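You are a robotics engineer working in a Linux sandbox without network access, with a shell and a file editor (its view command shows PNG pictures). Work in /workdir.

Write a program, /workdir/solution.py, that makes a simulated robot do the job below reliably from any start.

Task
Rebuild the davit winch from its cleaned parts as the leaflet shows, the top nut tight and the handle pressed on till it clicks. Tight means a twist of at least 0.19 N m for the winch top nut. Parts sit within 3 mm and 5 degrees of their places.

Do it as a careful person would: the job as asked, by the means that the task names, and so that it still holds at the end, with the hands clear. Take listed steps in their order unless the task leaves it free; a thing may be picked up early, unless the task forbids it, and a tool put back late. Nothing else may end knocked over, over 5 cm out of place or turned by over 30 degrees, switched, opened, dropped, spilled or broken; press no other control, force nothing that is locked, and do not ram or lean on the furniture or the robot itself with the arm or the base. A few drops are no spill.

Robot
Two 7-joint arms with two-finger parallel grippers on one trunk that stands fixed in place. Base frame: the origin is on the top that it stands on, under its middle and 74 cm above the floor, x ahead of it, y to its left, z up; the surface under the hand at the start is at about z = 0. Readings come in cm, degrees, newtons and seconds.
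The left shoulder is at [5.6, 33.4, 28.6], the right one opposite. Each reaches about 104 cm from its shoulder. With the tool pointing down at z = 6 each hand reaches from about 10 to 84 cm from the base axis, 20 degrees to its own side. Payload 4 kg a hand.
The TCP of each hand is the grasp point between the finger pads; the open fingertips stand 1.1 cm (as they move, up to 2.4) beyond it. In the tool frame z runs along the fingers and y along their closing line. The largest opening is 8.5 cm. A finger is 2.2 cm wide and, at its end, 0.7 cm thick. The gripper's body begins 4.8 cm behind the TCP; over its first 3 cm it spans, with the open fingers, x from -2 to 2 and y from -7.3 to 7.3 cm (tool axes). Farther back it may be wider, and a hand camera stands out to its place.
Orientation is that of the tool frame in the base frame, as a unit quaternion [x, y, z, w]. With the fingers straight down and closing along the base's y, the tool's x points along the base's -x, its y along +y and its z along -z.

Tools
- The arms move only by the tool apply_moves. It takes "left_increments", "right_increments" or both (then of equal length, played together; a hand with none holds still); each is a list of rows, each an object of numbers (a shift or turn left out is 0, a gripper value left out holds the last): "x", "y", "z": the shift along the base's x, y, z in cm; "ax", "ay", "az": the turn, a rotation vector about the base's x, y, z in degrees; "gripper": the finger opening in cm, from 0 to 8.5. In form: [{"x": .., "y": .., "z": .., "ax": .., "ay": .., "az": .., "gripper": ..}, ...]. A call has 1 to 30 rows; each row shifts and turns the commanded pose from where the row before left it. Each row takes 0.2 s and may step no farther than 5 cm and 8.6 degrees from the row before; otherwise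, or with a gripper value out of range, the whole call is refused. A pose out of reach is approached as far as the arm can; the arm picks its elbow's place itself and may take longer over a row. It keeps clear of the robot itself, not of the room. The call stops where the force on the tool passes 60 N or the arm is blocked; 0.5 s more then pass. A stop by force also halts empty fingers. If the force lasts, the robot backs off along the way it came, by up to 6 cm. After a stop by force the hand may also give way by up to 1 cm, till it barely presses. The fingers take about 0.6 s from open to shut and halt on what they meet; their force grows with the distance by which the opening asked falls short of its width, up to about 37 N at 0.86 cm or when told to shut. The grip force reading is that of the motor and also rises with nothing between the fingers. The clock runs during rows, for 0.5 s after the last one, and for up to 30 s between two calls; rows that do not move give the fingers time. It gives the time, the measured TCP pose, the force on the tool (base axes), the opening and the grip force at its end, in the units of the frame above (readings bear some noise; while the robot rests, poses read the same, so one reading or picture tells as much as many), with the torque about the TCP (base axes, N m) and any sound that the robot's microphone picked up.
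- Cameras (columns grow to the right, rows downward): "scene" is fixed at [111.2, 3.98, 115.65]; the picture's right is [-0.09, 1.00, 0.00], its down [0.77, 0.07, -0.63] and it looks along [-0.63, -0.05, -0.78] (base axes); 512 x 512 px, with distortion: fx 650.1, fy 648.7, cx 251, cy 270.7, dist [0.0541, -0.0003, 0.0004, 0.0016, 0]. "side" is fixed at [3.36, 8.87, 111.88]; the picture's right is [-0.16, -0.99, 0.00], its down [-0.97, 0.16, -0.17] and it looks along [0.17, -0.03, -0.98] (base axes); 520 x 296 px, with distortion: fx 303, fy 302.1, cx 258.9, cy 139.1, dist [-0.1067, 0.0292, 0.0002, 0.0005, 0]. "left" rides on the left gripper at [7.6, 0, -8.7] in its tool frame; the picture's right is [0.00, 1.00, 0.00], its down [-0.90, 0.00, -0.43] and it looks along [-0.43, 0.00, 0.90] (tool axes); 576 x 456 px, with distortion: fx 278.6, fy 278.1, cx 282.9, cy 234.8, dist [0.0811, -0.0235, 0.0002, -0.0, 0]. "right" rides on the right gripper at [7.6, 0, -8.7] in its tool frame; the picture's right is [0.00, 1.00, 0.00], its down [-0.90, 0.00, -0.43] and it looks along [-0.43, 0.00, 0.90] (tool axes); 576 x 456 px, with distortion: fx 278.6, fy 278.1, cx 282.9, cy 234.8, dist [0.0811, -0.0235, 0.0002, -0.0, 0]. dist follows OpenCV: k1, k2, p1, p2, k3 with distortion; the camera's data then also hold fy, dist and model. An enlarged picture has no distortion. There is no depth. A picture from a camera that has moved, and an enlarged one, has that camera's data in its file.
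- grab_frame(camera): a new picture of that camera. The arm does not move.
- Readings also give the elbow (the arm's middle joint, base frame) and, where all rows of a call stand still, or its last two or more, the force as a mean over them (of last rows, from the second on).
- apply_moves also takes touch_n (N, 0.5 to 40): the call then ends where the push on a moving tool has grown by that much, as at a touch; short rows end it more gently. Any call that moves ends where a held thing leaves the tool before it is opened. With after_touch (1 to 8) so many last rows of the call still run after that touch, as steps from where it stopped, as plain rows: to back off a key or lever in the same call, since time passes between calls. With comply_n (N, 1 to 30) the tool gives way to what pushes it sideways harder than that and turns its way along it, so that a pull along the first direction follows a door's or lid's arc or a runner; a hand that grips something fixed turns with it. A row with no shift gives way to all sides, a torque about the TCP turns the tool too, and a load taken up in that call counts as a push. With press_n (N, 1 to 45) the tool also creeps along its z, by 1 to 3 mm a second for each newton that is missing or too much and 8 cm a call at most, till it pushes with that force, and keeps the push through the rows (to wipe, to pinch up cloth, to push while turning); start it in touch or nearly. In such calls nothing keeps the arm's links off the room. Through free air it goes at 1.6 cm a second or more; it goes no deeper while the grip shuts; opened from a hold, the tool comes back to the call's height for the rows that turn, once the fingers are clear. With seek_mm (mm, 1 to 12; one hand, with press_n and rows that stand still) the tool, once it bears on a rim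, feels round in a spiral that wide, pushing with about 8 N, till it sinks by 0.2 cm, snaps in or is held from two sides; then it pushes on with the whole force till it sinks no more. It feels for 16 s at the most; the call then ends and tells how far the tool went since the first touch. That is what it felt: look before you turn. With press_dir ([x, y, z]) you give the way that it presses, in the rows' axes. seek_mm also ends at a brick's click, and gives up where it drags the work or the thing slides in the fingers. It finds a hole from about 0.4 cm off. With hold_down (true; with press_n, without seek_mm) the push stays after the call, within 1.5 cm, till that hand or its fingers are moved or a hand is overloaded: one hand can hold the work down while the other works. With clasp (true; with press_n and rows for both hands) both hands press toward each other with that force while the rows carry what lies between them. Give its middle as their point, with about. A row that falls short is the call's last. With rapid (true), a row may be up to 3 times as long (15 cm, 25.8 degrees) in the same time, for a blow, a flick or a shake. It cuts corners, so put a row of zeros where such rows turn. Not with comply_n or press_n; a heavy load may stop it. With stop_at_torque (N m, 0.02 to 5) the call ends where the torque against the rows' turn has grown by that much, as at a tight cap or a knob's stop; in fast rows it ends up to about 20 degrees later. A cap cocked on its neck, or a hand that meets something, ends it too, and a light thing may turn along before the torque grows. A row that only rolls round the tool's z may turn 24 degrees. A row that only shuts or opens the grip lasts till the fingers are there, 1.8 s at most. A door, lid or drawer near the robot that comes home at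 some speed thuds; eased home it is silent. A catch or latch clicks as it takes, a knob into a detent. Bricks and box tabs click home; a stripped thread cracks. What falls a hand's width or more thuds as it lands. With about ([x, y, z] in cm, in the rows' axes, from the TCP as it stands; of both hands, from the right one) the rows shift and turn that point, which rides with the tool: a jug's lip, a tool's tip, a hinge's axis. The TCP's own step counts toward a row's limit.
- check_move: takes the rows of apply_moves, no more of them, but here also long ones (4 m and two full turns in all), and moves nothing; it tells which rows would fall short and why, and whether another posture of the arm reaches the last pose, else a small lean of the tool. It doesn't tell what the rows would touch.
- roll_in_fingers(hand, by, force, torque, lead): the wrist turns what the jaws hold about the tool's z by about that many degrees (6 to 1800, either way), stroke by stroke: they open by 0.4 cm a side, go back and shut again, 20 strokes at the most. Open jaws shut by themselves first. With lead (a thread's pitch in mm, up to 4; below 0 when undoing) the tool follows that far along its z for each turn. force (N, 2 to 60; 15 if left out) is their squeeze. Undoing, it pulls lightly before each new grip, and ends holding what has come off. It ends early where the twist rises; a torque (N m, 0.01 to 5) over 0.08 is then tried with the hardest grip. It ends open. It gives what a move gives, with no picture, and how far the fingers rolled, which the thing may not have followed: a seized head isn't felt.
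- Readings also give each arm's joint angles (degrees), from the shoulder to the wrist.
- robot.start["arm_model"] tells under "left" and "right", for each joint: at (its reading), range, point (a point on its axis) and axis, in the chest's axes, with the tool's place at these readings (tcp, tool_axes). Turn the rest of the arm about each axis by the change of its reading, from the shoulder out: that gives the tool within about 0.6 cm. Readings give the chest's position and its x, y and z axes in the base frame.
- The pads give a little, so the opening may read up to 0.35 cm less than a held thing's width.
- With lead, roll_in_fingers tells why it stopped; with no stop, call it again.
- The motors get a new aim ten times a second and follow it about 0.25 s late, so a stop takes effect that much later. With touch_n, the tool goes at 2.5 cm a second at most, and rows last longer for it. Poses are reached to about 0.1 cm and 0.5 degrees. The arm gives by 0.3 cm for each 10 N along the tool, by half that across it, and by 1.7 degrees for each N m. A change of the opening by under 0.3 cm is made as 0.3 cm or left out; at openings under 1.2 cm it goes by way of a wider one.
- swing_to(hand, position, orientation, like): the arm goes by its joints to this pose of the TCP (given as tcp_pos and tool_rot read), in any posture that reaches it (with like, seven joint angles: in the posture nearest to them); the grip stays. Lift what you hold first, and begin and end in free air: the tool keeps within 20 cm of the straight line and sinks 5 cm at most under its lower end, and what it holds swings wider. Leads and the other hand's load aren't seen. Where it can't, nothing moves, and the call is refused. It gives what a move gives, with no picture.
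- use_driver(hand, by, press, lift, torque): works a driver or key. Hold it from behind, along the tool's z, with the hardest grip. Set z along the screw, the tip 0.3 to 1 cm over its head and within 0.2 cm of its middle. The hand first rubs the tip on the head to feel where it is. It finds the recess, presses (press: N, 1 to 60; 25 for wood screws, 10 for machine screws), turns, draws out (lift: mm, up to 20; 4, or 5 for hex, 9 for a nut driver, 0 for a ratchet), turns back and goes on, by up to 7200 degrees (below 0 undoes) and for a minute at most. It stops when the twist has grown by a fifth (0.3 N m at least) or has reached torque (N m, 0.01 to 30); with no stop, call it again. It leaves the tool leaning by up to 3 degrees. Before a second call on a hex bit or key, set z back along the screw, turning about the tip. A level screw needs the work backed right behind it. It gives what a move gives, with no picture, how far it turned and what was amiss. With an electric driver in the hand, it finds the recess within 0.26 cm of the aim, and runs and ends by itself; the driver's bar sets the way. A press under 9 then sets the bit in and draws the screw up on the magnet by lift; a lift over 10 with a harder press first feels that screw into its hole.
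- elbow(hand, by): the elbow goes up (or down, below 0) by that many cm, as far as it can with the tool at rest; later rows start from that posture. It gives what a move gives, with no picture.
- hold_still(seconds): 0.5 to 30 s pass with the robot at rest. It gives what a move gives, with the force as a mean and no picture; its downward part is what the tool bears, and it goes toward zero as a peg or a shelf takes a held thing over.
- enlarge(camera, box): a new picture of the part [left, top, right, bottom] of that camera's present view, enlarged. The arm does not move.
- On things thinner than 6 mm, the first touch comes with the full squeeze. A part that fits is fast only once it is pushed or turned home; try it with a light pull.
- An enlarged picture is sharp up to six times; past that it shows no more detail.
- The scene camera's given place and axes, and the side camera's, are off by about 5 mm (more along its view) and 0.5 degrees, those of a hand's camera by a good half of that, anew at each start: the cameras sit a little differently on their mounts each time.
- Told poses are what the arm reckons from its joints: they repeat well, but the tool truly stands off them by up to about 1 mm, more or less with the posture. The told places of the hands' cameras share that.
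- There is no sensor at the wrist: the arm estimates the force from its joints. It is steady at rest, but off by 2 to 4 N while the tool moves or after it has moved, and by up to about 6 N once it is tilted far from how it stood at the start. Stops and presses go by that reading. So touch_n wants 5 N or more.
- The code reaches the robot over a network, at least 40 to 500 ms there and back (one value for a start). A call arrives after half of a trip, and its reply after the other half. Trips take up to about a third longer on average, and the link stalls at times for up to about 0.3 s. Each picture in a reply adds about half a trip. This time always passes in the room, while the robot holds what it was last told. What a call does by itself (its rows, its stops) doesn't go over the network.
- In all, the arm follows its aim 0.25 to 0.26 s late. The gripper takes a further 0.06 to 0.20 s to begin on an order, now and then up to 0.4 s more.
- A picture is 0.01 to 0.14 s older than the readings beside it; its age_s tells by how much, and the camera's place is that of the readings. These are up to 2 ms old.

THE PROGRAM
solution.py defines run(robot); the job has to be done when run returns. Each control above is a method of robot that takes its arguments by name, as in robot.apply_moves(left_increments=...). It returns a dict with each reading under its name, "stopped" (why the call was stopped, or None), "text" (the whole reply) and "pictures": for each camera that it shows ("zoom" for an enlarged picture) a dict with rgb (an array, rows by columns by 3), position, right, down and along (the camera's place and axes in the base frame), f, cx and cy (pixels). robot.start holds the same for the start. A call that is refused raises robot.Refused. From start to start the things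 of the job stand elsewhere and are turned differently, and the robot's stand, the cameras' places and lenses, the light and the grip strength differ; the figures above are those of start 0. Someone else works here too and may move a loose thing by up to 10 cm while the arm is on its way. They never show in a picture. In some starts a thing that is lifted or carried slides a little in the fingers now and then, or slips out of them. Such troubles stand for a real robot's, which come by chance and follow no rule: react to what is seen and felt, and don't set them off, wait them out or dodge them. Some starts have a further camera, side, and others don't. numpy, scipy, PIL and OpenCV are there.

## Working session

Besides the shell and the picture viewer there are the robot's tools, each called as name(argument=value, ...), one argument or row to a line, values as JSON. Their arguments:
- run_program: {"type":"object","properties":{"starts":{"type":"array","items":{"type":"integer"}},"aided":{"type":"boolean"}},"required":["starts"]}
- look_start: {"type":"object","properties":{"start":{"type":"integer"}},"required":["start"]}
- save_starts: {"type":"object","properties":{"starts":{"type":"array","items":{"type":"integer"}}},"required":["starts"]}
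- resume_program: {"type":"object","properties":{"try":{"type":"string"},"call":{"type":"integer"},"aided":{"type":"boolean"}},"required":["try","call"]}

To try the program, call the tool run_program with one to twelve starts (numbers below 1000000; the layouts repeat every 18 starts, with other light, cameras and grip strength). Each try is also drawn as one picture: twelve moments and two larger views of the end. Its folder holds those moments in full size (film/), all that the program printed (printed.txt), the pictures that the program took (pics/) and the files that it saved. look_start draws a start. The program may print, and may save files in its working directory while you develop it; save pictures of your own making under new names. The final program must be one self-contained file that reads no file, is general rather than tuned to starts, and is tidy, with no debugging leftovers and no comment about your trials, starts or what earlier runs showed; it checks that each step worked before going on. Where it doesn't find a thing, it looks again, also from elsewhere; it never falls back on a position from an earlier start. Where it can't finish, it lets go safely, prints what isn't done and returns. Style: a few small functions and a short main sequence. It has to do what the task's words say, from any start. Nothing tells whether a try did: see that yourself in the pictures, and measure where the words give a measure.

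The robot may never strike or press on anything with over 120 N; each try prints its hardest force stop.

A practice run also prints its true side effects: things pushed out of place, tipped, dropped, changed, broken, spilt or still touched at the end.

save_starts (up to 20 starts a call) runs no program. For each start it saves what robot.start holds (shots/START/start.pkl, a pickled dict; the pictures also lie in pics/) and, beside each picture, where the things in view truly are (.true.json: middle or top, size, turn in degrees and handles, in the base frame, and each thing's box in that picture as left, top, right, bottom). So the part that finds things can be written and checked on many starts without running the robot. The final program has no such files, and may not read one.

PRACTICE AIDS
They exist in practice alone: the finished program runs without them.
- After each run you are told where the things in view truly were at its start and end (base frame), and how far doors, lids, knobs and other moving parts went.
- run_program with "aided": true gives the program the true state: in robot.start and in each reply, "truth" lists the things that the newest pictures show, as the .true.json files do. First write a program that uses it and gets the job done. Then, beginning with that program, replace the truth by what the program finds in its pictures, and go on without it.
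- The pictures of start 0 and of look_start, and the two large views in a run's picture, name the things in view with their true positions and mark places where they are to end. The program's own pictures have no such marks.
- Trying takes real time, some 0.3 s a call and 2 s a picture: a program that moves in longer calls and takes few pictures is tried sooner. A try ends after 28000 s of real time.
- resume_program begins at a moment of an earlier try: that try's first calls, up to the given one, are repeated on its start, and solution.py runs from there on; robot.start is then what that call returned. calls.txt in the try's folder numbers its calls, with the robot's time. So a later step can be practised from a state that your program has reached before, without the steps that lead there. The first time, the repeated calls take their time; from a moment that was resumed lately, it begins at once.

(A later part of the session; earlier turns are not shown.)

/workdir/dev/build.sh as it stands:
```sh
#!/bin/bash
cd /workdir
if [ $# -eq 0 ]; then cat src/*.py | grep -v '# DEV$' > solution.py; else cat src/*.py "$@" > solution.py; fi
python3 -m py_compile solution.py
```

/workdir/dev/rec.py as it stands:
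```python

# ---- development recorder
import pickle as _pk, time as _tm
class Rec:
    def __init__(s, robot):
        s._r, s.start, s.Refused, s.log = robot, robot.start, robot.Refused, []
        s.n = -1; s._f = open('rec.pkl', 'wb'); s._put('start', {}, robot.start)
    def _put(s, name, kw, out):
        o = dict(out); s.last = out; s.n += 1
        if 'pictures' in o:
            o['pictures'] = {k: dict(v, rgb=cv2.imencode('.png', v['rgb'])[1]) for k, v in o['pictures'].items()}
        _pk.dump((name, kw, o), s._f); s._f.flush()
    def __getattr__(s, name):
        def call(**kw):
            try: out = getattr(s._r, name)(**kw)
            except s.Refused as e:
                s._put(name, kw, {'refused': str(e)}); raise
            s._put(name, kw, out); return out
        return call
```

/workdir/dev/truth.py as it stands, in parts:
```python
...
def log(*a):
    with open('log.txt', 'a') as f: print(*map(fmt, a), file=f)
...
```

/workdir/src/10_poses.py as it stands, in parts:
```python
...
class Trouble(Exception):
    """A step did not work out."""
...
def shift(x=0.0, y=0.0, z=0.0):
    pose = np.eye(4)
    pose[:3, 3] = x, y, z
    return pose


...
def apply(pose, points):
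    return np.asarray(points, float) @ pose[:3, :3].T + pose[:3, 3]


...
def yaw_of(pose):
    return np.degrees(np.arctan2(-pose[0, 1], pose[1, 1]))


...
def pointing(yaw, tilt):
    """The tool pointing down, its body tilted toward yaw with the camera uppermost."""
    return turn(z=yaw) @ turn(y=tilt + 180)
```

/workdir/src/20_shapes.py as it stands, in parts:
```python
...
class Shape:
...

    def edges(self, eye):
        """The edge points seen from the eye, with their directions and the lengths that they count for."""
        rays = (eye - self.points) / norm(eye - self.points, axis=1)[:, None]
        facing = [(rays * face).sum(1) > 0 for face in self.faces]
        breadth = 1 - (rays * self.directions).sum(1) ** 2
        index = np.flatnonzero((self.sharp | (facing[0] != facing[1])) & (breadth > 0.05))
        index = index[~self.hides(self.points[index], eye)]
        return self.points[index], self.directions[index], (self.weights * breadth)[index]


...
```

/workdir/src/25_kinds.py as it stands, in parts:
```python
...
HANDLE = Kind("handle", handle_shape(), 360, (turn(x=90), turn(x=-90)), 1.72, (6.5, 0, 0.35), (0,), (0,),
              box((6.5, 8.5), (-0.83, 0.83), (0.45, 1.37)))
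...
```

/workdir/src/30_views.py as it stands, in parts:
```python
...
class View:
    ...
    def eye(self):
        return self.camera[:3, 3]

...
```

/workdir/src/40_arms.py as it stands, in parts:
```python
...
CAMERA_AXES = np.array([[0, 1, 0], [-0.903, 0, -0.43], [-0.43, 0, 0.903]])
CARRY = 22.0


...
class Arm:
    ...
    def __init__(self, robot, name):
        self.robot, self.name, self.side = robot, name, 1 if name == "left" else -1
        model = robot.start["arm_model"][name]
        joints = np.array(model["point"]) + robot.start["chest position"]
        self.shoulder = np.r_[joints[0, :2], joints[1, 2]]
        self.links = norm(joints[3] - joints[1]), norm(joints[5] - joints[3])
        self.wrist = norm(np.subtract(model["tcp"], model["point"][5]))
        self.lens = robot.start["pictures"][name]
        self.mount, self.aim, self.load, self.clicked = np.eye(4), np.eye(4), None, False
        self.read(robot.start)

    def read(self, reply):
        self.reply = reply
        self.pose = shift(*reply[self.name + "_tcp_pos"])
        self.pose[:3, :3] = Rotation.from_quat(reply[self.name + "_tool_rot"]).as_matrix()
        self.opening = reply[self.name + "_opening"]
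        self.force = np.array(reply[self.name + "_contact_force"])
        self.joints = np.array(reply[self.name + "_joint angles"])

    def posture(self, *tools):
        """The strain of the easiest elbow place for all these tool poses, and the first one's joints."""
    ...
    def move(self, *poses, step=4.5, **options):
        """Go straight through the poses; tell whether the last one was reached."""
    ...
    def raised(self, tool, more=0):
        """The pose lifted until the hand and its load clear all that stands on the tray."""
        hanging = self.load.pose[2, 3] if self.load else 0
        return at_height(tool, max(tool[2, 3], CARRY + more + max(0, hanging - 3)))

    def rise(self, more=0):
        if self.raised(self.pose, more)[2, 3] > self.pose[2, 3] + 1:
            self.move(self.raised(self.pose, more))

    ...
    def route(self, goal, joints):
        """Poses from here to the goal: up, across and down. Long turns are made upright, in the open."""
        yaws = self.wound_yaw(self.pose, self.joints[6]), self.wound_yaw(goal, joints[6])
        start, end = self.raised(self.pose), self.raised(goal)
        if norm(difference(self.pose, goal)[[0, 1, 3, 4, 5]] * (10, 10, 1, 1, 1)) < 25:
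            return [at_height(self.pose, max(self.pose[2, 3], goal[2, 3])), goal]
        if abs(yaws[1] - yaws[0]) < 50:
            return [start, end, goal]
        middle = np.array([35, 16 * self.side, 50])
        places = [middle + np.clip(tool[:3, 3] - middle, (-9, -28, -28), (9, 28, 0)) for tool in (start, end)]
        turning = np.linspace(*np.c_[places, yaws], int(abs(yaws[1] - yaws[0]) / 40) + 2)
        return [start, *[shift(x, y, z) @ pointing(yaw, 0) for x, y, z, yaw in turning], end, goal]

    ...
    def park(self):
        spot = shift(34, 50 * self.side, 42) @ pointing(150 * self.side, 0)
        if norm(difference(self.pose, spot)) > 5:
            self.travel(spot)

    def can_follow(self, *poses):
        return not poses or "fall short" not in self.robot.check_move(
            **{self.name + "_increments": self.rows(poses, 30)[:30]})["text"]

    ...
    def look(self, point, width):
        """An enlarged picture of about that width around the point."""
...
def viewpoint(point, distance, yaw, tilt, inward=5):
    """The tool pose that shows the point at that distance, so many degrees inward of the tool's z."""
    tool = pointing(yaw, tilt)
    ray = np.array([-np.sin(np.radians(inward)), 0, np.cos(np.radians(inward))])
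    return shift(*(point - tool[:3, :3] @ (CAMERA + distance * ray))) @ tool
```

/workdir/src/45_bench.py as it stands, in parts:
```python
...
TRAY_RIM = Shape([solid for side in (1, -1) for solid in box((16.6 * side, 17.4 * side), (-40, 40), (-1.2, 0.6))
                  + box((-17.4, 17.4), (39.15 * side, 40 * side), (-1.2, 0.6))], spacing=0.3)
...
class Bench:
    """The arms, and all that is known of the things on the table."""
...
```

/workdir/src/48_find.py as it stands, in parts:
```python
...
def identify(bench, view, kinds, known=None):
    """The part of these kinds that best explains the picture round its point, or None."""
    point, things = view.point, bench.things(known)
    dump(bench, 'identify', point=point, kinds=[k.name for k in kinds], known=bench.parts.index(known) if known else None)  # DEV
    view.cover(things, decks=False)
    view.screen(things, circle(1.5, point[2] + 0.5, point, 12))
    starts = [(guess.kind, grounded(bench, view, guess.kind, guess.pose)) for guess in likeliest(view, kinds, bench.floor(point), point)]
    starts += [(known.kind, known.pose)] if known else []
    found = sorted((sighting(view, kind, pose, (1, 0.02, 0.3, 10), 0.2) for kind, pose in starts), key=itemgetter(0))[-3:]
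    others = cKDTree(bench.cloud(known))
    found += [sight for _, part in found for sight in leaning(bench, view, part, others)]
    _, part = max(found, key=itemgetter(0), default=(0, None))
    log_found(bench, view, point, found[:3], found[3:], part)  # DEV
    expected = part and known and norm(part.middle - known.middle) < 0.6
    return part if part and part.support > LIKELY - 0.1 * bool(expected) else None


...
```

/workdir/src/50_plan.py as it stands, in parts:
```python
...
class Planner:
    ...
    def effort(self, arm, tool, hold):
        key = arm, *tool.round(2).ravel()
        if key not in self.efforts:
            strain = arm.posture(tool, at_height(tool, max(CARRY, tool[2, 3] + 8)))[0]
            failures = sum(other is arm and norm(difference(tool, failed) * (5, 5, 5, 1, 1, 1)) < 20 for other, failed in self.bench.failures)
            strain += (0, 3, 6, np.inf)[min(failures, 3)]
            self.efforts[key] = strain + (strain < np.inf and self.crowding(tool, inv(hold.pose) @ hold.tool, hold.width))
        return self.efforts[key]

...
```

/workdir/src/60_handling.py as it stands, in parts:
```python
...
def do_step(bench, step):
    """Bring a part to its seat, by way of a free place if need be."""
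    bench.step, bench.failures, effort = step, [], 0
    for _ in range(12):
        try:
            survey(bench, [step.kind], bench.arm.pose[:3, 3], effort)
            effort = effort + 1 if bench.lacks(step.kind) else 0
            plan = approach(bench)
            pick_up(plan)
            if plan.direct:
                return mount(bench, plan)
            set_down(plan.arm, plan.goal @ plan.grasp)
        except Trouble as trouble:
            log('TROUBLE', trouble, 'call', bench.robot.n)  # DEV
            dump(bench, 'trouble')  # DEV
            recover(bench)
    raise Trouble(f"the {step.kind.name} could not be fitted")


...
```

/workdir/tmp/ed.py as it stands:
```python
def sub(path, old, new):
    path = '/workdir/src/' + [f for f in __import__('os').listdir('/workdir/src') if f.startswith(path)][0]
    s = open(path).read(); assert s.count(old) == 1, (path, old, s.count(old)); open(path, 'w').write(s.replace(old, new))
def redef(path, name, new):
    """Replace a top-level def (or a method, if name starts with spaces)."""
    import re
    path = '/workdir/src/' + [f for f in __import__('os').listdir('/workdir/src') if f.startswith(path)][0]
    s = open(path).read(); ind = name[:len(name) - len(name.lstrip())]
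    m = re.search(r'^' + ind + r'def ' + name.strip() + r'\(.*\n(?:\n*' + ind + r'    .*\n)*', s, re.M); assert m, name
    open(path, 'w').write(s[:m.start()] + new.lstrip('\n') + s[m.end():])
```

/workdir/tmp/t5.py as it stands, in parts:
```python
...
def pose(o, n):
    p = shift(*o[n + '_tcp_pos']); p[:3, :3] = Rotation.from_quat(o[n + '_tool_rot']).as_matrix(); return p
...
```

```bash
cd /workdir && cat tmp/u6.py; grep -nE "^ *(found) (72|75|55) " tmp/o1.txt tmp/o2.txt | cut -c1-150; cat /tmp/bash_jobs.1000/f22ed4639148/* 2>/dev/null | head -0; ls runs | tail -8; cat dev/sum.py
```

```text
# pictures of held / identify states with the expected pose drawn: run:call ...
exec(open('/workdir/dev/st.py').read())
ims=[]
for a in sys.argv[1:]:
    f,*only=a.split(':')
    for s,b,v in states(f,None,[int(x) for x in only]):
        if s['what']=='trouble': continue
        i=s.get('index',s.get('known')); items=[(b.parts[i].kind.shape,b.parts[i].pose)] if i is not None else []
        im=draw(v,items); cv2.putText(im,f"{f[4:]} {s['n']} {s['what']}",(3,14),0,.5,(255,255,0),1); ims.append(im)
sheet(ims,3)
tmp/o1.txt:22:  found 55 drum 0.50 [ 44.71 -12.13   6.41] lean 0 yaw -5 true drum off [-0.09 -0.03  0.01] tilt 0 yaw 176.0 | drum:18.4/0.50 drum:10.9/
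tmp/o1.txt:77:  found 72 pawl 0.50 [ 53.66 -24.9    0.66] lean 102 yaw 113 true top nut off [-1.64  5.9   0.06] tilt 0 yaw 51.0 | pawlL:0.4/0.24 space
tmp/o2.txt:35:  found 75 spacer 0.62 [ 53.85 -14.6    1.81] lean 102 yaw 90 true drum off [10.75 -2.   -4.59] tilt 0 yaw -90.0 | bearingL:1.9/0.34 spa
tmp/o2.txt:73:  found 55 handle 0.45 [42.07  1.09  3.43] lean 88 yaw -151 true pedestal off [ 5.07  1.09 -5.67] tilt 0 yaw -90.0 | handleL:3.2/0.25 ha
tmp/o2.txt:83:  found 72 top nut 0.70 [ 34.84 -33.66   1.8 ] lean 0 yaw 2 true top nut off [-0.06 -0.06  0.  ] tilt 0 yaw -86.0 | bearingL:1.0/0.27 sp
012_start9
013_start0
014_start22
014_start27
014_start28
014_start29
014_start30
014_start32
# short summary of runs: python3 dev/sum.py 014
import sys, glob, re
for d in sorted(glob.glob(f'/workdir/runs/{sys.argv[1]}*')):
    if not glob.glob(d + '/log.txt'): continue
    L = open(d + '/log.txt').read().splitlines()
    print('==', d.split('/')[-1], open(d + '/printed.txt').read().strip()[-230:])
    out, last = [], ''
    for l in L:
        l = re.sub(r' +', ' ', l).strip()
        if l.startswith(('TROUBLE', 'LOST', 'SURVEY', 'SWING')): out.append(l[:110] if not l.startswith('SWING') else 'SWING')
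        elif l.startswith('PLAN aside'):
            k = 'aside ' + re.match(r'PLAN aside (.*?) (left|right)', l)[1]
            if k != last: out.append(k)
            last = k
        elif l.startswith('gripped'): last = ''
        elif l.startswith('RESULT'):
            m = re.match(r'RESULT (\d+) (.*?) \[(.*?)\]', l); v = [float(x) for x in m[3].split()]
            out.append(f'+{m[2].split()[0][:4]}' + (f'{v}' if max(map(abs, v[:3])) > .22 or max(map(abs, v[3:5])) > 2.5 else ''))
        elif l.startswith('pressed'): out.append('press' + l[-5:])
    print('  ', ' | '.join(out))
```

```bash
cd /workdir && export OMP_NUM_THREADS=1 && time python3 tmp/u6.py 014_start32:75 014_start28:72 014_start29:72 014_start27:55,75 014_start32:55 2>&1 | tail -3; for r in 22 27 28 29 32; do echo $r; grep -E "^ *(found|reject) (72|75|55) " runs/014_start$r/log.txt | cut -c1-130; done
```

```text
    for s,b,v in states(f,None,[int(x) for x in only]):
                                ~~~^^^
ValueError: invalid literal for int() with base 10: '55,75'
22
  found 55 drum 0.50 [ 44.72 -12.13   6.41] lean 0 yaw 0 true drum off [-0.08 -0.03  0.01] tilt 0 yaw 176.0 | drum:-5.1/0.12 drum:
27
  found 75 top plate 0.88 [ 45.56 -25.56   2.28] lean 0 yaw 0 true top plate off [-0.04  0.04 -0.02] tilt 0 yaw -90.0 | top pla:-3
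28
  reject 72 handle 0.39 [ 55.15 -19.86   2.72] lean 78 yaw -60 true top nut off [0.15 7.34 2.12] tilt 0 yaw -4.0 | handleL:0.7/0.2
  found 75 spacer 0.62 [ 53.85 -14.6    1.81] lean 102 yaw 88 true drum off [10.75 -2.   -4.59] tilt 0 yaw -90.0 | pawlL:1.9/0.40 
29
  found 72 bearing 0.49 [ 53.64 -24.69   1.97] lean 101 yaw 89 true top nut off [-1.66  6.11  1.37] tilt 0 yaw 51.0 | pawlL:0.3/0.
32
  reject 55 handle 0.40 [42.04 -1.55  2.91] lean 88 yaw -142 true pedestal off [ 5.04 -1.55 -6.19] tilt 0 yaw -90.0 | handle:0.5/0
  found 72 top nut 0.70 [ 34.84 -33.66   1.8 ] lean 0 yaw 2 true top nut off [-0.06 -0.06  0.  ] tilt 0 yaw -86.0 | bearingL:0.7/0
real	0m2.059s
user	0m1.139s
sys	0m0.647s
```

```bash
cd /workdir && export OMP_NUM_THREADS=1 && time python3 tmp/u6.py 014_start28:75 014_start29:72 014_start32:55 2>&1 | tail -3
```

```text
real	0m1.796s
user	0m1.329s
sys	0m0.442s
```

View /workdir/tmp/a.png

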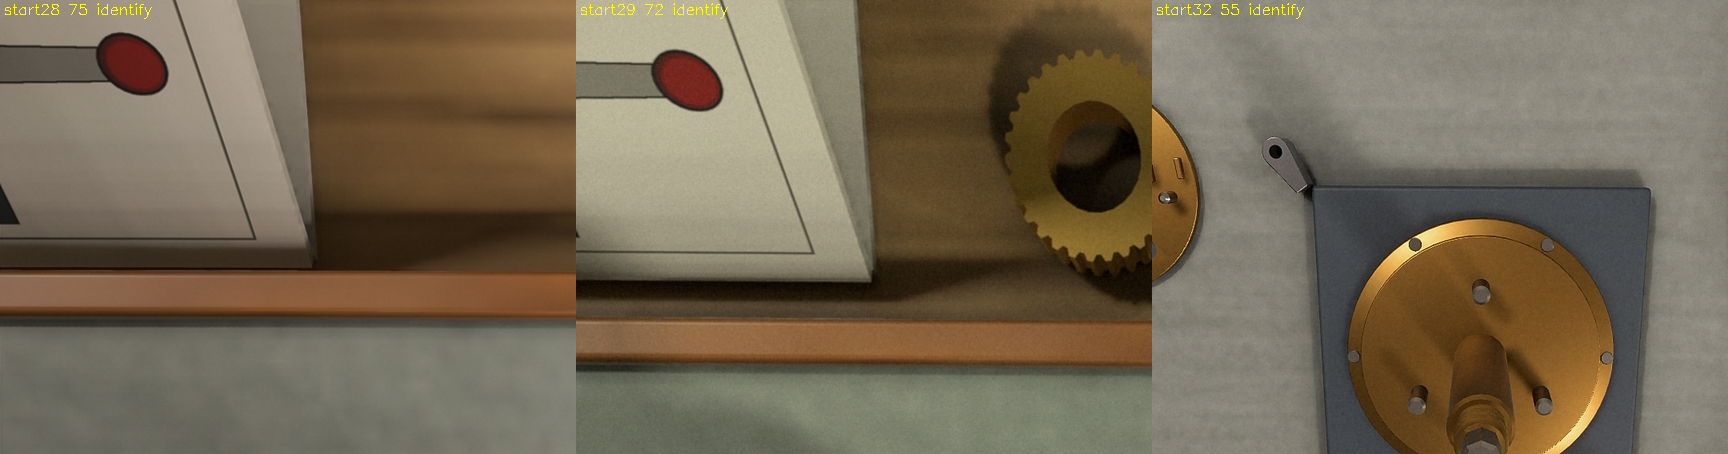

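```bash
cd /workdir && ls; ls shots | tr '\n' ' '; cat tmp/grid.py; python3 tmp/grid.py tmp/a.png 3 0 1 shots/0/pics/000_scene.png shots/3/pics/000_scene.png shots/8/pics/000_scene.png 2>&1 | tail -1
```

```text
__pycache__
dev
pics
runs
shots
solution.py
src
start0
tmp
0 1 10 11 12 13 14 15 16 17 2 3 4 5 6 7 8 9 import sys,glob
from PIL import Image, ImageDraw
# usage: grid.py out cols rot scale files...
out,cols,rot,sc=sys.argv[1],int(sys.argv[2]),int(sys.argv[3]),float(sys.argv[4]); fs=sys.argv[5:]
ims=[Image.open(f).convert('RGB').rotate(rot,expand=True) for f in fs]
ims=[i.resize((int(i.width*sc),int(i.height*sc)),Image.LANCZOS) for i in ims]
w=max(i.width for i in ims);h=max(i.height for i in ims)
W=Image.new('RGB',(w*cols,h*((len(ims)+cols-1)//cols)))
for i,im in enumerate(ims):
    ImageDraw.Draw(im).text((3,3),fs[i].split('/')[-1][:-4],fill=(255,255,0))
    W.paste(im,((i%cols)*w,(i//cols)*h))
W.save(out)
```

View /workdir/tmp/a.png

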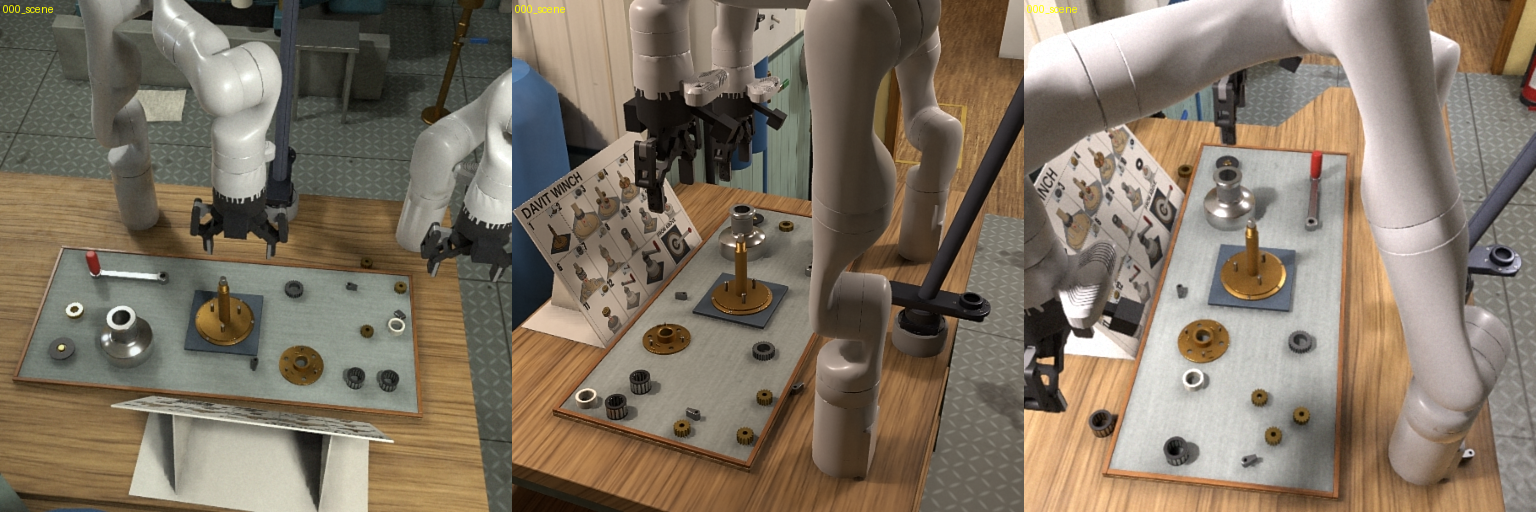

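```bash
cd /workdir && python3 dev/sum.py 014; grep -h -A1 "^SWING" runs/014_start*/log.txt | grep -v "^--" | sed 's/  */ /g' | cut -c1-210 | head -70
```

```text
== 014_start22 Stopped: the pawl could not be fitted. Not fitted: pawl, bearing, spacer, bearing, drum, top plate, top nut, handle.
   SURVEY 13 lacks ['small gear', 'pawl', 'bearing', 'drum'] call 72 | +larg | +smal | aside spacer | TROUBLE the spacer is not where it should be call 203 | aside small gear | +smal | +smal | +carr | TROUBLE the pawl is not in the fingers call 366 | aside pawl | LOST the pawl is not in the fingers call 398 [33.16 15.43 22.03] | TROUBLE the pawl is not where it should be call 403 | +pawl | aside pawl | TROUBLE the pawl is not where it should be call 439 | TROUBLE the pawl is not where it should be call 449 | aside pawl | SWING | TROUBLE the arm does not get there call 505 | +pawl[-0.19, 0.04, 0.12, 3.42, 5.27, 0.8] | TROUBLE the pawl does not sit right call 529 | +pawl | aside pawl | aside pawl | TROUBLE the pawl is not seen in the fingers call 604 | TROUBLE the pawl is not seen in the fingers call 627 | TROUBLE the pawl is not seen in the fingers call 648 | TROUBLE the pawl is not in the fingers call 665 | TROUBLE the pawl is not seen in the fingers call 691 | TROUBLE the pawl is not seen in the fingers call 714 | TROUBLE the pawl is not seen in the fingers call 735 | TROUBLE the pawl is not seen in the fingers call 757 | TROUBLE the pawl is not seen in the fingers call 778 | TROUBLE the pawl is not seen in the fingers call 799
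== 014_start27 Stopped: the top plate could not be fitted. Not fitted: top plate, top nut, handle.
   SURVEY 16 lacks [] call 80 | +larg | +smal | +smal | SWING | +smal | +carr | +pawl | aside pawl | SWING | TROUBLE the arm does not get there call 233 | +pawl | aside pawl | SWING | TROUBLE the arm cannot swing there call 274 | TROUBLE the pawl is not in the fingers call 281 | TROUBLE the pawl is not in the fingers call 307 | aside pawl | TROUBLE the pawl is not in the fingers call 325 | TROUBLE the pawl is not seen in the fingers call 370 | +pawl | +bear | +spac | +bear | TROUBLE the drum is not seen in the fingers call 511 | +drum | SWING | TROUBLE the arm cannot swing there call 556 | SWING | TROUBLE the arm cannot swing there call 574 | SWING | TROUBLE the arm cannot swing there call 593 | SWING | TROUBLE the arm cannot swing there call 611 | SWING | TROUBLE the arm cannot swing there call 629 | SWING | TROUBLE the arm cannot swing there call 647 | SWING | TROUBLE the arm cannot swing there call 665 | SWING | TROUBLE the arm cannot swing there call 683 | SWING | TROUBLE the arm cannot swing there call 702 | SWING | TROUBLE the arm cannot swing there call 723 | SWING | TROUBLE the arm cannot swing there call 743 | SWING | TROUBLE the arm cannot swing there call 761
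== 014_start28 Stopped: the pawl could not be fitted. Not fitted: pawl, bearing, spacer, bearing, drum, top plate, top nut, handle.
   SURVEY 15 lacks ['large gear', 'pawl'] call 81 | +larg | +smal | SWING | TROUBLE the arm cannot swing there call 160 | SWING | TROUBLE the arm does not get there call 173 | +smal | +smal | +carr | +pawl | +pawl | aside pawl | SWING | TROUBLE the arm does not get there call 356 | TROUBLE the pawl is not seen in the fingers call 371 | SWING | TROUBLE the arm does not get there call 384 | TROUBLE the pawl is not seen in the fingers call 401 | SWING | TROUBLE the arm does not get there call 414 | TROUBLE the pawl is not seen in the fingers call 429 | SWING | TROUBLE the arm does not get there call 442 | TROUBLE the pawl is not seen in the fingers call 457 | SWING | TROUBLE the arm does not get there call 470 | TROUBLE the pawl is not seen in the fingers call 484 | SWING | TROUBLE the arm does not get there call 497
== 014_start29 Stopped: the handle could not be fitted. Not fitted: handle.
   SURVEY 16 lacks ['small gear'] call 76 | +larg | +smal | aside small gear | +smal | aside small gear | SWING | SWING | TROUBLE the arm does not get there call 310 | +smal | +carr | TROUBLE the pawl is not seen in the fingers call 388 | +pawl | +pawl | TROUBLE the pawl is not seen in the fingers call 456 | TROUBLE the pawl is not seen in the fingers call 479 | TROUBLE the pawl is not seen in the fingers call 502 | TROUBLE the pawl is not seen in the fingers call 524 | aside pawl | +pawl | +bear | +spac | +bear | +drum | +top | +top | TROUBLE the handle is not where it should be call 730 | TROUBLE no handle is within reach call 756 | TROUBLE no handle is within reach call 787 | TROUBLE no handle is within reach call 818 | aside handle | TROUBLE the handle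 is not where it should be call 853 | TROUBLE no handle is within reach call 886 | aside bearing | TROUBLE no handle is within reach call 921 | TROUBLE no handle is within reach call 953 | TROUBLE no handle is within reach call 984 | TROUBLE no handle is within reach call 1015 | TROUBLE no handle is within reach call 1046 | TROUBLE no handle is within reach call 1077
== 014_start30 
   
== 014_start32 Stopped: the handle could not be fitted. Not fitted: handle.
   SURVEY 15 lacks [] call 72 | +larg | +smal | +smal | +smal | +carr | +pawl | TROUBLE the pawl is not in the fingers call 213 | aside pawl | +pawl | aside pawl | +pawl | +bear | +spac | +bear | +drum | +top | +top | aside handle | SWING | TROUBLE the arm does not get there call 451 | aside handle | TROUBLE the handle is not where it should be call 496 | aside handle | TROUBLE the handle is not where it should be call 527 | TROUBLE no handle is within reach call 559 | TROUBLE no handle is within reach call 590 | TROUBLE no handle is within reach call 621 | TROUBLE no handle is within reach call 652 | TROUBLE the handle is not where it should be call 691 | SWING | TROUBLE the arm cannot swing there call 727 | SWING | TROUBLE the arm met something on its way call 761 | SWING | TROUBLE the arm cannot swing there call 798
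SWING right [29.57 17.49 9.98] [ 68.7 59.2 -31.4 67.9 57.8 88.9 -139.9] [ 83.25 55.64 -0. 69.18 35.6 75.68 -129.08]
 play right 4 {} 1632.40 [29.67 17.47 28.08] [2.7 0.4 1.1] 3.25 None 
SWING left [16.85 31.89 8.78] [121. -59.4 76.5 127.5 20.9 91.6 106.4] [-35.54 42.33 -47.21 134.36 21.41 55.45 141.52]
 play left 2 {} 508.10 [16.88 31.72 28.06] [ 3.4 -1.2 1. ] 8.51 None 
SWING right [23.63 43. 10.22] [ 85.2 49.2 19.5 48.2 -10.1 66.5 -14.1] [ 79.55 63.27 -0. 41.82 7.92 56.23 -22.88]
 play right 2 {} 702.40 [24.32 36.69 28.07] [-1.8 -0.8 -1.4] 4.24 None 
SWING right [16.61 25.15 9.17] [ 52.5 58.7 -75.4 62.9 58.6 93.6 -112. ] [ 79.68 49.36 -0. 70.93 0. 59.71 -79.68]
 play right 2 {} 797.40 [17.8 23.61 28.05] [0.2 1.5 0.7] 3.25 None 
SWING right [35.61 6.55 20.16] [175.4 -51.9 91.2 96. 52.2 85.1 -89.6] [ 53.09 30.24 -0. 85.83 -0.17 64.04 -53.12]
 play right 2 {} 1420.90 [38.71 -3.04 28.03] [0.5 0.5 2. ] 5.21 None 
SWING right [35.65 6.47 20.09] [175.2 -50.7 92.7 96.3 51.1 83.7 -77.8] [ 53.14 30.2 -0. 86.03 0.1 63.82 -38.14]
 play right 2 {} 1451.60 [38.61 -3.07 28.06] [-0.5 1.3 1.4] 5.21 None 
SWING right [35.55 6.48 20.12] [ 175.4 -51.8 91.3 96. 52.1 85.5 -100.2] [ 53.3 30.35 -0. 85.72 0.18 64.33 -68.7 ]
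 play right 2 {} 1483.70 [38.62 -3.13 27.99] [-0.7 0.2 2.3] 5.21 None 
SWING right [35.56 6.36 20.19] [ 175.5 -51.5 92.1 96. 51.7 84.9 -110.6] [ 53.05 29.93 -0. 86.31 -0.07 63.77 -83.27]
 play right 2 {} 1515.00 [38.62 -3.11 28.07] [-0.4 0.6 1. ] 5.21 None 
SWING right [35.63 6.46 20.19] [175.3 -49.5 94.4 95.9 49.6 82.4 -66.3] [ 52.86 30.08 -0. 86.05 -0.44 63.88 -22.64]
 play right 2 {} 1547.60 [38.64 -2.92 28.08] [-1.8 0.4 0. ] 5.21 None 
SWING right [35.64 6.42 20.16] [ 175.4 -51.6 91.9 95.8 51.6 84.8 -120.8] [ 53.17 29.97 -0. 86.3 0.18 63.59 -98.07]
 play right 2 {} 1579.40 [38.63 -3.06 28.08] [-0.6 -0.7 0.8] 5.21 None 
SWING right [35.67 6.5 20.22] [175.4 -52.9 90.1 96. 53.2 86. -59.1] [53. 30.24 -0. 85.7 -0.16 64.23 -7.86]
 play right 2 {} 1612.90 [38.65 -2.93 28.03] [-2.7 1. 1.8] 5.21 None 
SWING right [35.59 6.47 20.15] [ 175.4 -53.1 89. 96.9 53.4 85.9 -135.3] [ 52.97 29.98 -0. 86.31 -0.32 63.55 -112.86]
 play right 2 {} 1646.00 [38.06 -2.77 28.07] [ 1.1 0.2 -0.3] 5.21 None 
SWING right [35.54 6.46 20.12] [175.4 -51.6 90.8 97.1 52. 84.7 -48.8] [53.28 29.88 -0. 86.53 0.18 63.33 6.44]
 play right 2 {} 1679.40 [38.03 -2.97 28.02] [-0.4 0.4 1.1] 5.21 None 
SWING right [35.67 6.56 20.06] [ 175.3 -47.7 95.8 97. 48.5 80.6 -140.3] [ 53.04 30.17 -0. 86.14 -0.16 63.53 -127.7 ]
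 play right 2 {} 1715.90 [38.24 -2.98 28.11] [-1.8 0.4 2. ] 5.21 None 
SWING right [35.64 6.4 20.21] [175.2 -49.4 93.7 96.7 49.7 82.7 -35.6] [53.04 30.02 -0. 86.1 -0.02 63.89 21.58]
 play right 2 {} 1752.40 [38.18 -3.04 28.03] [-2. 0.6 0.8] 5.21 None 
SWING right [35.56 6.5 20.11] [ 175.3 -50.9 92.1 96.7 51.2 84.2 -152.6] [ 53.3 30.35 -0. 85.72 0.18 64.28 -143.38]
 play right 2 {} 1788.50 [38.2 -3.15 28.09] [-0.1 1.3 0.8] 5.21 None 
SWING right [14.76 9.23 8.38] [ 115.4 36.8 29. 90.1 22.2 73.7 -119.9] [ 117.15 61.16 17.12 85.33 31.81 77. -143.96]
 play right 2 {} 530.20 [18.29 9.3 27.97] [-0.3 -1.6 0.1] 8.51 None 
SWING right [32.79 10.25 9.29] [ 80.7 55.6 -2. 70.4 42.6 90. -138.5] [ 81.86 60.6 -0. 71.21 41.4 85.16 -141.42]
 play right 3 {} 554.90 [32.78 10.27 28.07] [ 0.3 -1.6 0.3] 2.44 None 
SWING right [27.48 22.76 10.07] [ 72.1 59.9 -21.8 56.2 41.2 83.5 -131.2] [ 80.8 57.89 -0. 56.66 23.92 78.22 -122.71]
 play right 4 {} 971.80 [27.46 22.76 27.94] [-0.9 -1.2 0.3] 3.15 None 
SWING right [27.42 22.76 10.18] [ 86.9 58.7 16.3 55.7 9.9 77.5 -115.6] [ 80.74 58.17 -0. 55.82 23.61 79.13 -123.41]
 play right 4 {} 1027.90 [27.52 22.71 27.89] [-1.7 -1.5 0.7] 3.26 None 
SWING right [27.45 22.68 10.07] [ 87.2 58.6 16.4 56. 10.2 77.1 -116.5] [ 80.67 58.28 -0. 55.78 23.52 79.2 -123.76]
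 play right 4 {} 1082.40 [27.41 22.64 27.97] [-0.4 -1.2 0.8] 3.26 None 
SWING right [27.45 22.81 10.01] [ 87.1 58.9 16.3 55.7 10.1 77.2 -116.6] [ 80.66 58.61 -0. 55.17 23.43 79.56 -123.89]
 play right 5 {} 1135.00 [27.44 22.81 28. ] [-0.7 -1.1 0.3] 3.26 None 
SWING right [27.41 22.8 10.14] [ 87.3 59. 16.5 55.4 10.4 77.7 -117. ] [ 80.68 58.52 -0. 55.1 23.39 79.75 -123.94]
 play right 4 {} 1185.50 [27.42 22.79 28.02] [-0.8 -1. 0.6] 3.26 None 
SWING right [27.47 22.88 10.03] [ 87. 59.1 16.1 55.4 10.3 77.3 -116.3] [ 80.68 58.62 -0. 55.11 23.49 79.52 -123.65]
 play right 5 {} 1235.00 [27.47 22.86 27.99] [-0.9 -1.2 1.7] 3.26 None 
SWING left [26.14 15.47 6.62] [ 124.4 42.1 76.3 116.4 1.5 67.3 -107.5] [ 103.97 63.13 33.42 110.82 12.86 61.02 -144.76]
 play left 2 {} 956.20 [26.06 15.45 28.07] [-0.2 -1. -1.1] 2.43 None 
SWING left [32.32 -8.85 9.04] [ 98.5 55.1 30.4 70.7 27.5 88.7 -122.8] [ 84.03 64.02 -0. 71.5 44.82 89.59 -145.06]
 play left 2 {} 990.30 [32.36 -8.96 27.99] [-0.9 0.4 0.5] 2.43 None 
SWING left [ 23.71 -10.38 9.85] [ 101.8 53.8 10.8 77.8 40.4 91.1 -137.9] [ 96.15 62.5 -0. 77.57 45.99 89.4 -148.79]
 play left 3 {} 1252.50 [ 23.69 -10.39 28.03] [4.8 2.7 1.6] 2.49 None 
SWING right [-7.63 -5.98 9.01] [ 59.5 5.2 -46.6 120.8 11.9 57.9 68.4] [125.17 24.55 -0. 125.87 14.03 36.15 43.46]
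 play right 2 {} 2631.40 [ 2.99 -6.06 28.04] [ 2. -0.4 0.6] 4.21 None 
SWING left [ 31.71 -13.75 11.21] [60.8 35.7 -6.3 81. 8.7 57. 22.2] [61.19 41.09 -0. 84.12 0. 54.79 28.81]
TROUBLE the arm met something on its way call 761
SWING left [-7.63 -5.98 9.01] [ 65.7 23.8 -46.2 102.5 26.1 65.8 58. ] [115.98 33.57 -0. 106.61 12.72 45.03 54.15]
 play left 2 {} 3051.20 [ 3.44 -5.81 28.06] [ 0.9 -1. -0.1] 3.28 None 
```

```bash
cd /workdir && python3 - <<'E'
exec(open('tmp/ed.py').read())
sub('20','''    def edges(self, eye):''','''    def encloses(self, points):
        """Whether any of the points lies well inside the shape."""
        return np.maximum.reduceat(points @ self.planes[:, :3].T + self.planes[:, 3], self.firsts, axis=1).min() < -0.3

    def edges(self, eye):''')
sub('48','''    _, part = max(found, key=itemgetter(0), default=(0, None))
''','''    rim = apply(bench.base, TRAY_RIM.cloud)
    possible = [(evidence, part) for evidence, part in found if not part.kind.shape.encloses(apply(inv(part.pose), rim))]
    _, part = max(possible, key=itemgetter(0), default=(0, None))
''')
sub('40','''CARRY = 22.0
''','''CARRY, CARRY_OVER_HANDLE = 22.0, 29.0
''')
sub('40','''        self.mount, self.aim, self.load, self.clicked = np.eye(4), np.eye(4), None, False
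''','''        self.mount, self.aim, self.load, self.clicked, self.carry = np.eye(4), np.eye(4), None, False, CARRY
        self.open_air = np.array([35, 16 * self.side, 50])
''')
sub('40','max(tool[2, 3], CARRY + more','max(tool[2, 3], self.carry + more')
sub('40','''        middle = np.array([35, 16 * self.side, 50])
        places = [middle + np.clip(tool[:3, 3] - middle, (-9, -28, -28), (9, 28, 0)) for tool in (start, end)]
''','''        places = [self.open_air + np.clip(tool[:3, 3] - self.open_air, (-9, -28, -28), (9, 28, 0)) for tool in (start, end)]
''')
redef('40','    travel','''
    def swing(self, goal, joints):
        """Go by the joints to a pose in free air; tell whether the arm found a way."""
        try:
            self.read(self.robot.swing_to(hand=self.name, position=goal[:3, 3].tolist(), like=joints.tolist(),
                                          orientation=Rotation.from_matrix(goal[:3, :3]).as_quat().tolist()))
        except self.robot.Refused:
            return False
        return True

    def unwind(self):
        """Go out into the open, and there into an easy posture."""
        easy = shift(*self.open_air) @ pointing(150 * self.side, 0)
        self.move(shift(*self.open_air) @ pointing(yaw_of(self.pose), 0))
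        self.swing(easy, self.posture(easy)[1])
        log('UNWIND', self.name, self.joints)  # DEV

    def travel(self, goal, *onward):
        """Go to a pose above the work, in a posture from which the onward poses can be reached."""
        self.aim = (goal, *onward)[-1]
        strain, joints = self.posture(goal, *onward)
        for _ in range(2 if strain < np.inf else 0):
            if self.move(*self.route(goal, joints)) and self.can_follow(*onward):
                return
            log('SWING', self.name, goal[:3, 3], self.joints, joints)  # DEV
            if self.reply["stopped"]:
                break
            self.rise(6)
            if not self.swing(self.raised(goal, 6), joints):
                self.unwind()
            elif self.move(goal) and self.can_follow(*onward):
                return
            else:
                break
        raise Trouble("the arm does not get there")
''')
sub('40','shift(34, 50 * self.side, 42) @ pointing(150 * self.side, 0)','shift(20, 78 * self.side, 36) @ pointing(180 * self.side, 0)')
sub('50','max(CARRY, tool[2, 3] + 8)','max(arm.carry, tool[2, 3] + 8)')
sub('60','''    bench.step, bench.failures, effort = step, [], 0
''','''    bench.step, bench.failures, effort = step, [], 0
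    for arm in bench.arms:
        arm.carry = CARRY_OVER_HANDLE if step.kind is HANDLE else CARRY
''')
E
cat > dev/x_park.py <<'E'

def run(robot):
    robot = Rec(robot); bench = Bench(robot)
    for arm in bench.arms:
        s = arm.side
        arm.travel(shift(34, 45 * s, 42) @ pointing(-90 * s + 360 * s, 0))
        arm.move(shift(30, 48 * s, 42) @ pointing(-90 * s, 50))
        p = robot.grab_frame(camera=arm.name)['pictures'][arm.name]['rgb']
        cv2.imwrite(f'look_{arm.name}.png', p[..., ::-1])
        arm.park(); print(arm.name, 'parked', arm.pose[:3, 3], arm.joints, arm.reply[arm.name + '_elbow'], arm.reply['t'])
    arm = bench.arms[1]
    spot = shift(35, -16, 50) @ pointing(-150, 0)
    arm.travel(spot); print('neutral', arm.joints, arm.reply['t'])
    print('swung', arm.swing(spot, np.array([170., -10, 120, 90, 20, 80, 0])), arm.joints, arm.reply['t'])
    arm.move(shift(38, -3, 28) @ pointing(-150, 0)); print('low', arm.joints)
    try: arm.travel(shift(35.6, 6.5, 24) @ pointing(-230, 0), shift(35.6, 6.5, 20) @ pointing(-230, 0))
    except Trouble as e: print('trouble', e)
    print('end', arm.pose[:3, 3], arm.joints, arm.reply['t'])
    arm.park(); print(arm.joints, arm.reply['t'])
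    arm = bench.arms[0]
    point = np.array([0., 33, 0])
    arm.travel(viewpoint(point, 40, 90, 35)); print('behind', arm.pose[:3, 3], arm.joints, arm.reply['t'])
    cv2.imwrite('look_behind.png', arm.look(point, 41).image[..., ::-1])
    arm.travel(shift(35, 10, 25) @ pointing(150, 0)); print('back', arm.joints, arm.reply['t'])
    print(open('log.txt').read()[-200:])
E
dev/build.sh dev/rec.py dev/truth.py dev/x_park.py
```

```text
(no output)
```

run_program(
  starts=[8],
  aided=true,
)

```text
start 8: the program ran to its end; ended at 90 s after 25 calls; force stops 0; side effects: none; picture: runs/015_start8/film.png
truly, at the start (base frame, cm): large winch gear middle [25.6, 15.4, 1.9], turned -90.0 degrees; small winch gear middle [24.3, 29.4, 1.9], turned -108.0 degrees; small winch gear middle [31.3, 26.9, 1.9], turned 121.0 degrees; small winch gear middle [28.4, 33.2, 1.9], turned -67.0 degrees; gear carrier middle [42.4, 16.6, 2.2], turned 83.0 degrees; winch pawl middle [48.7, 6.5, 1.9], turned 102.0 degrees; winch pawl middle [31.5, 37.4, 1.9], turned -152.0 degrees; winch pawl middle [-1.0, 32.5, 0.7], turned 21.0 degrees; roller bearing middle [55.4, 33.6, 1.3], turned -53.0 degrees; bearing spacer middle [42.5, 24.9, 2.0], turned -171.0 degrees; roller bearing middle [42.6, 37.4, 2.5], turned -125.0 degrees; winch drum middle [42.7, -15.8, 6.4], turned 85.0 degrees; winch top plate middle [45.6, -30.6, 2.3], turned -90.0 degrees; winch top nut middle [54.9, -28.9, 0.6], turned -143.0 degrees; winch handle middle [25.6, -21.1, 4.9], turned -90.0 degrees; winch pedestal middle [35.6, 1.4, 9.1], turned -90.0 degrees
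truly, at the end (base frame, cm): large winch gear middle [25.6, 15.4, 1.9], turned -90.0 degrees; small winch gear middle [24.3, 29.4, 1.9], turned -108.0 degrees; small winch gear middle [31.3, 26.9, 1.9], turned 121.0 degrees; small winch gear middle [28.4, 33.2, 1.9], turned -67.0 degrees; gear carrier middle [42.4, 16.6, 2.2], turned 83.0 degrees; winch pawl middle [48.7, 6.5, 1.9], turned 102.0 degrees; winch pawl middle [31.5, 37.4, 1.9], turned -152.0 degrees; winch pawl middle [-1.0, 32.5, 0.7], turned 21.0 degrees; roller bearing middle [55.4, 33.6, 1.3], turned -53.0 degrees; bearing spacer middle [42.5, 24.9, 2.0], turned -171.0 degrees; roller bearing middle [42.6, 37.4, 2.5], turned -125.0 degrees; winch drum middle [42.7, -15.8, 6.4], turned 85.0 degrees; winch top plate middle [45.6, -30.6, 2.3], turned -90.0 degrees; winch top nut middle [54.9, -28.9, 0.6], turned -143.0 degrees; winch handle middle [25.6, -21.1, 4.9], turned -90.0 degrees; winch pedestal middle [35.6, 1.4, 9.1], turned -90.0 degrees
left parked [19.98 77.99 35.97] [ 66.6 -46.7  85.9  71.1  49.2 105.9  34.8] [-4.89, 61.11, 57.9] 12.4
right parked [ 20.06 -77.91  35.84] [ 66.3 -46.6  86.   71.5  48.8 105.3  34.7] [-5.1, -60.99, 58.0] 30.0
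neutral [ 63.6   5.7  39.8  65.8  -3.8 110.    5. ] 34.8
swung True [151.2  -8.6 111.   67.1   8.5 109.3  -7.4] 40.2
low [175.5 -43.2  93.8  89.3  43.1  88.2 -52.1]
end [35.56  6.5  24.07] [  53.3   28.1    0.5   81.8   -0.3   70.2 -103.1] 50.7
[ 68.7 -34.6 109.7  70.7  32.4  95.5  48. ] 56.2
behind [-0.   54.24 23.09] [ -54.9   31.4   64.1  109.1   -9.2   87.8 -143.7] 77.3
[ WARN:0@102.225] global loadsave.cpp:1063 imwrite_ Unsupported depth image for selected encoder is fallbacked to CV_8U.
back [ 85.4  17.3  60.6 105.2 -16.1  67.3  10.2] 89.9
 {} 77.30 [-0.   54.24 23.09] [1.2 1.9 1.8] 8.51 None 
    play left 30 {} 85.30 [30.8  25.37 24.25] [-0.1  0.9  0.3] 8.51 None 
    play left 20 {} 89.90 [34.78 10.06 25.17] [0.  0.9 0.3] 8.51 None
```

```bash
cd /workdir && grep -v "^    play" runs/015_start8/log.txt; cut -c1-200 runs/015_start8/log.txt | tail -14; python3 tmp/grid.py tmp/a.png 3 0 1 runs/015_start8/look_left.png runs/015_start8/look_right.png runs/015_start8/look_behind.png
```

```text
SWING right [35.6  6.5 24. ] [175.5 -42.9  94.3  89.3  42.6  87.6 -53.6] [  53.15   28.09   -0.     81.93    0.     69.98 -103.15]
SWING left [ 0.   54.24 23.16] [-175.5  -14.8  -85.5  123.3  -15.1   75.5 -171.6] [ -57.9    31.2    59.49  107.75   -9.35   87.45 -145.96]
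    play right 28 {} 30.00 [ 20.06 -77.91  35.84] [-0.2  1.  -0.5] 8.51 None 
    play right 17 {} 34.80 [ 35.01 -16.03  50.02] [-1.4  1.6 -0.7] 8.51 None 
    play right 6 {} 42.40 [38.01 -2.97 28.04] [-1.4  0.6 -0.8] 8.51 None 
    play right 16 {} 43.60 [38.03 -2.8  27.98] [-0.3  1.3  0.7] 8.51 None 
SWING right [35.6  6.5 24. ] [175.5 -42.9  94.3  89.3  42.6  87.6 -53.6] [  53.15   28.09   -0.     81.93    0.     69.98 -103.15]
    play right 1 {} 50.70 [35.56  6.5  24.07] [0.7 1.  0.1] 8.51 None 
    play right 23 {} 56.20 [ 20.   -78.08  35.79] [-2.   1.3  0.2] 8.51 None 
    play left 30 {} 62.90 [26.05 44.   28.22] [-0.5  1.5  1.4] 8.51 None 
    play left 22 {} 68.40 [13.83 48.8  23.11] [1.7 0.7 0.1] 8.51 None 
SWING left [ 0.   54.24 23.16] [-175.5  -14.8  -85.5  123.3  -15.1   75.5 -171.6] [ -57.9    31.2    59.49  107.75   -9.35   87.45 -145.96]
    play left 2 {} 69.40 [13.87 48.73 27.94] [0.7 0.9 0.2] 8.51 None 
    play left 2 {} 77.30 [-0.   54.24 23.09] [1.2 1.9 1.8] 8.51 None 
    play left 30 {} 85.30 [30.8  25.37 24.25] [-0.1  0.9  0.3] 8.51 None 
    play left 20 {} 89.90 [34.78 10.06 25.17] [0.  0.9 0.3] 8.51 None 
```

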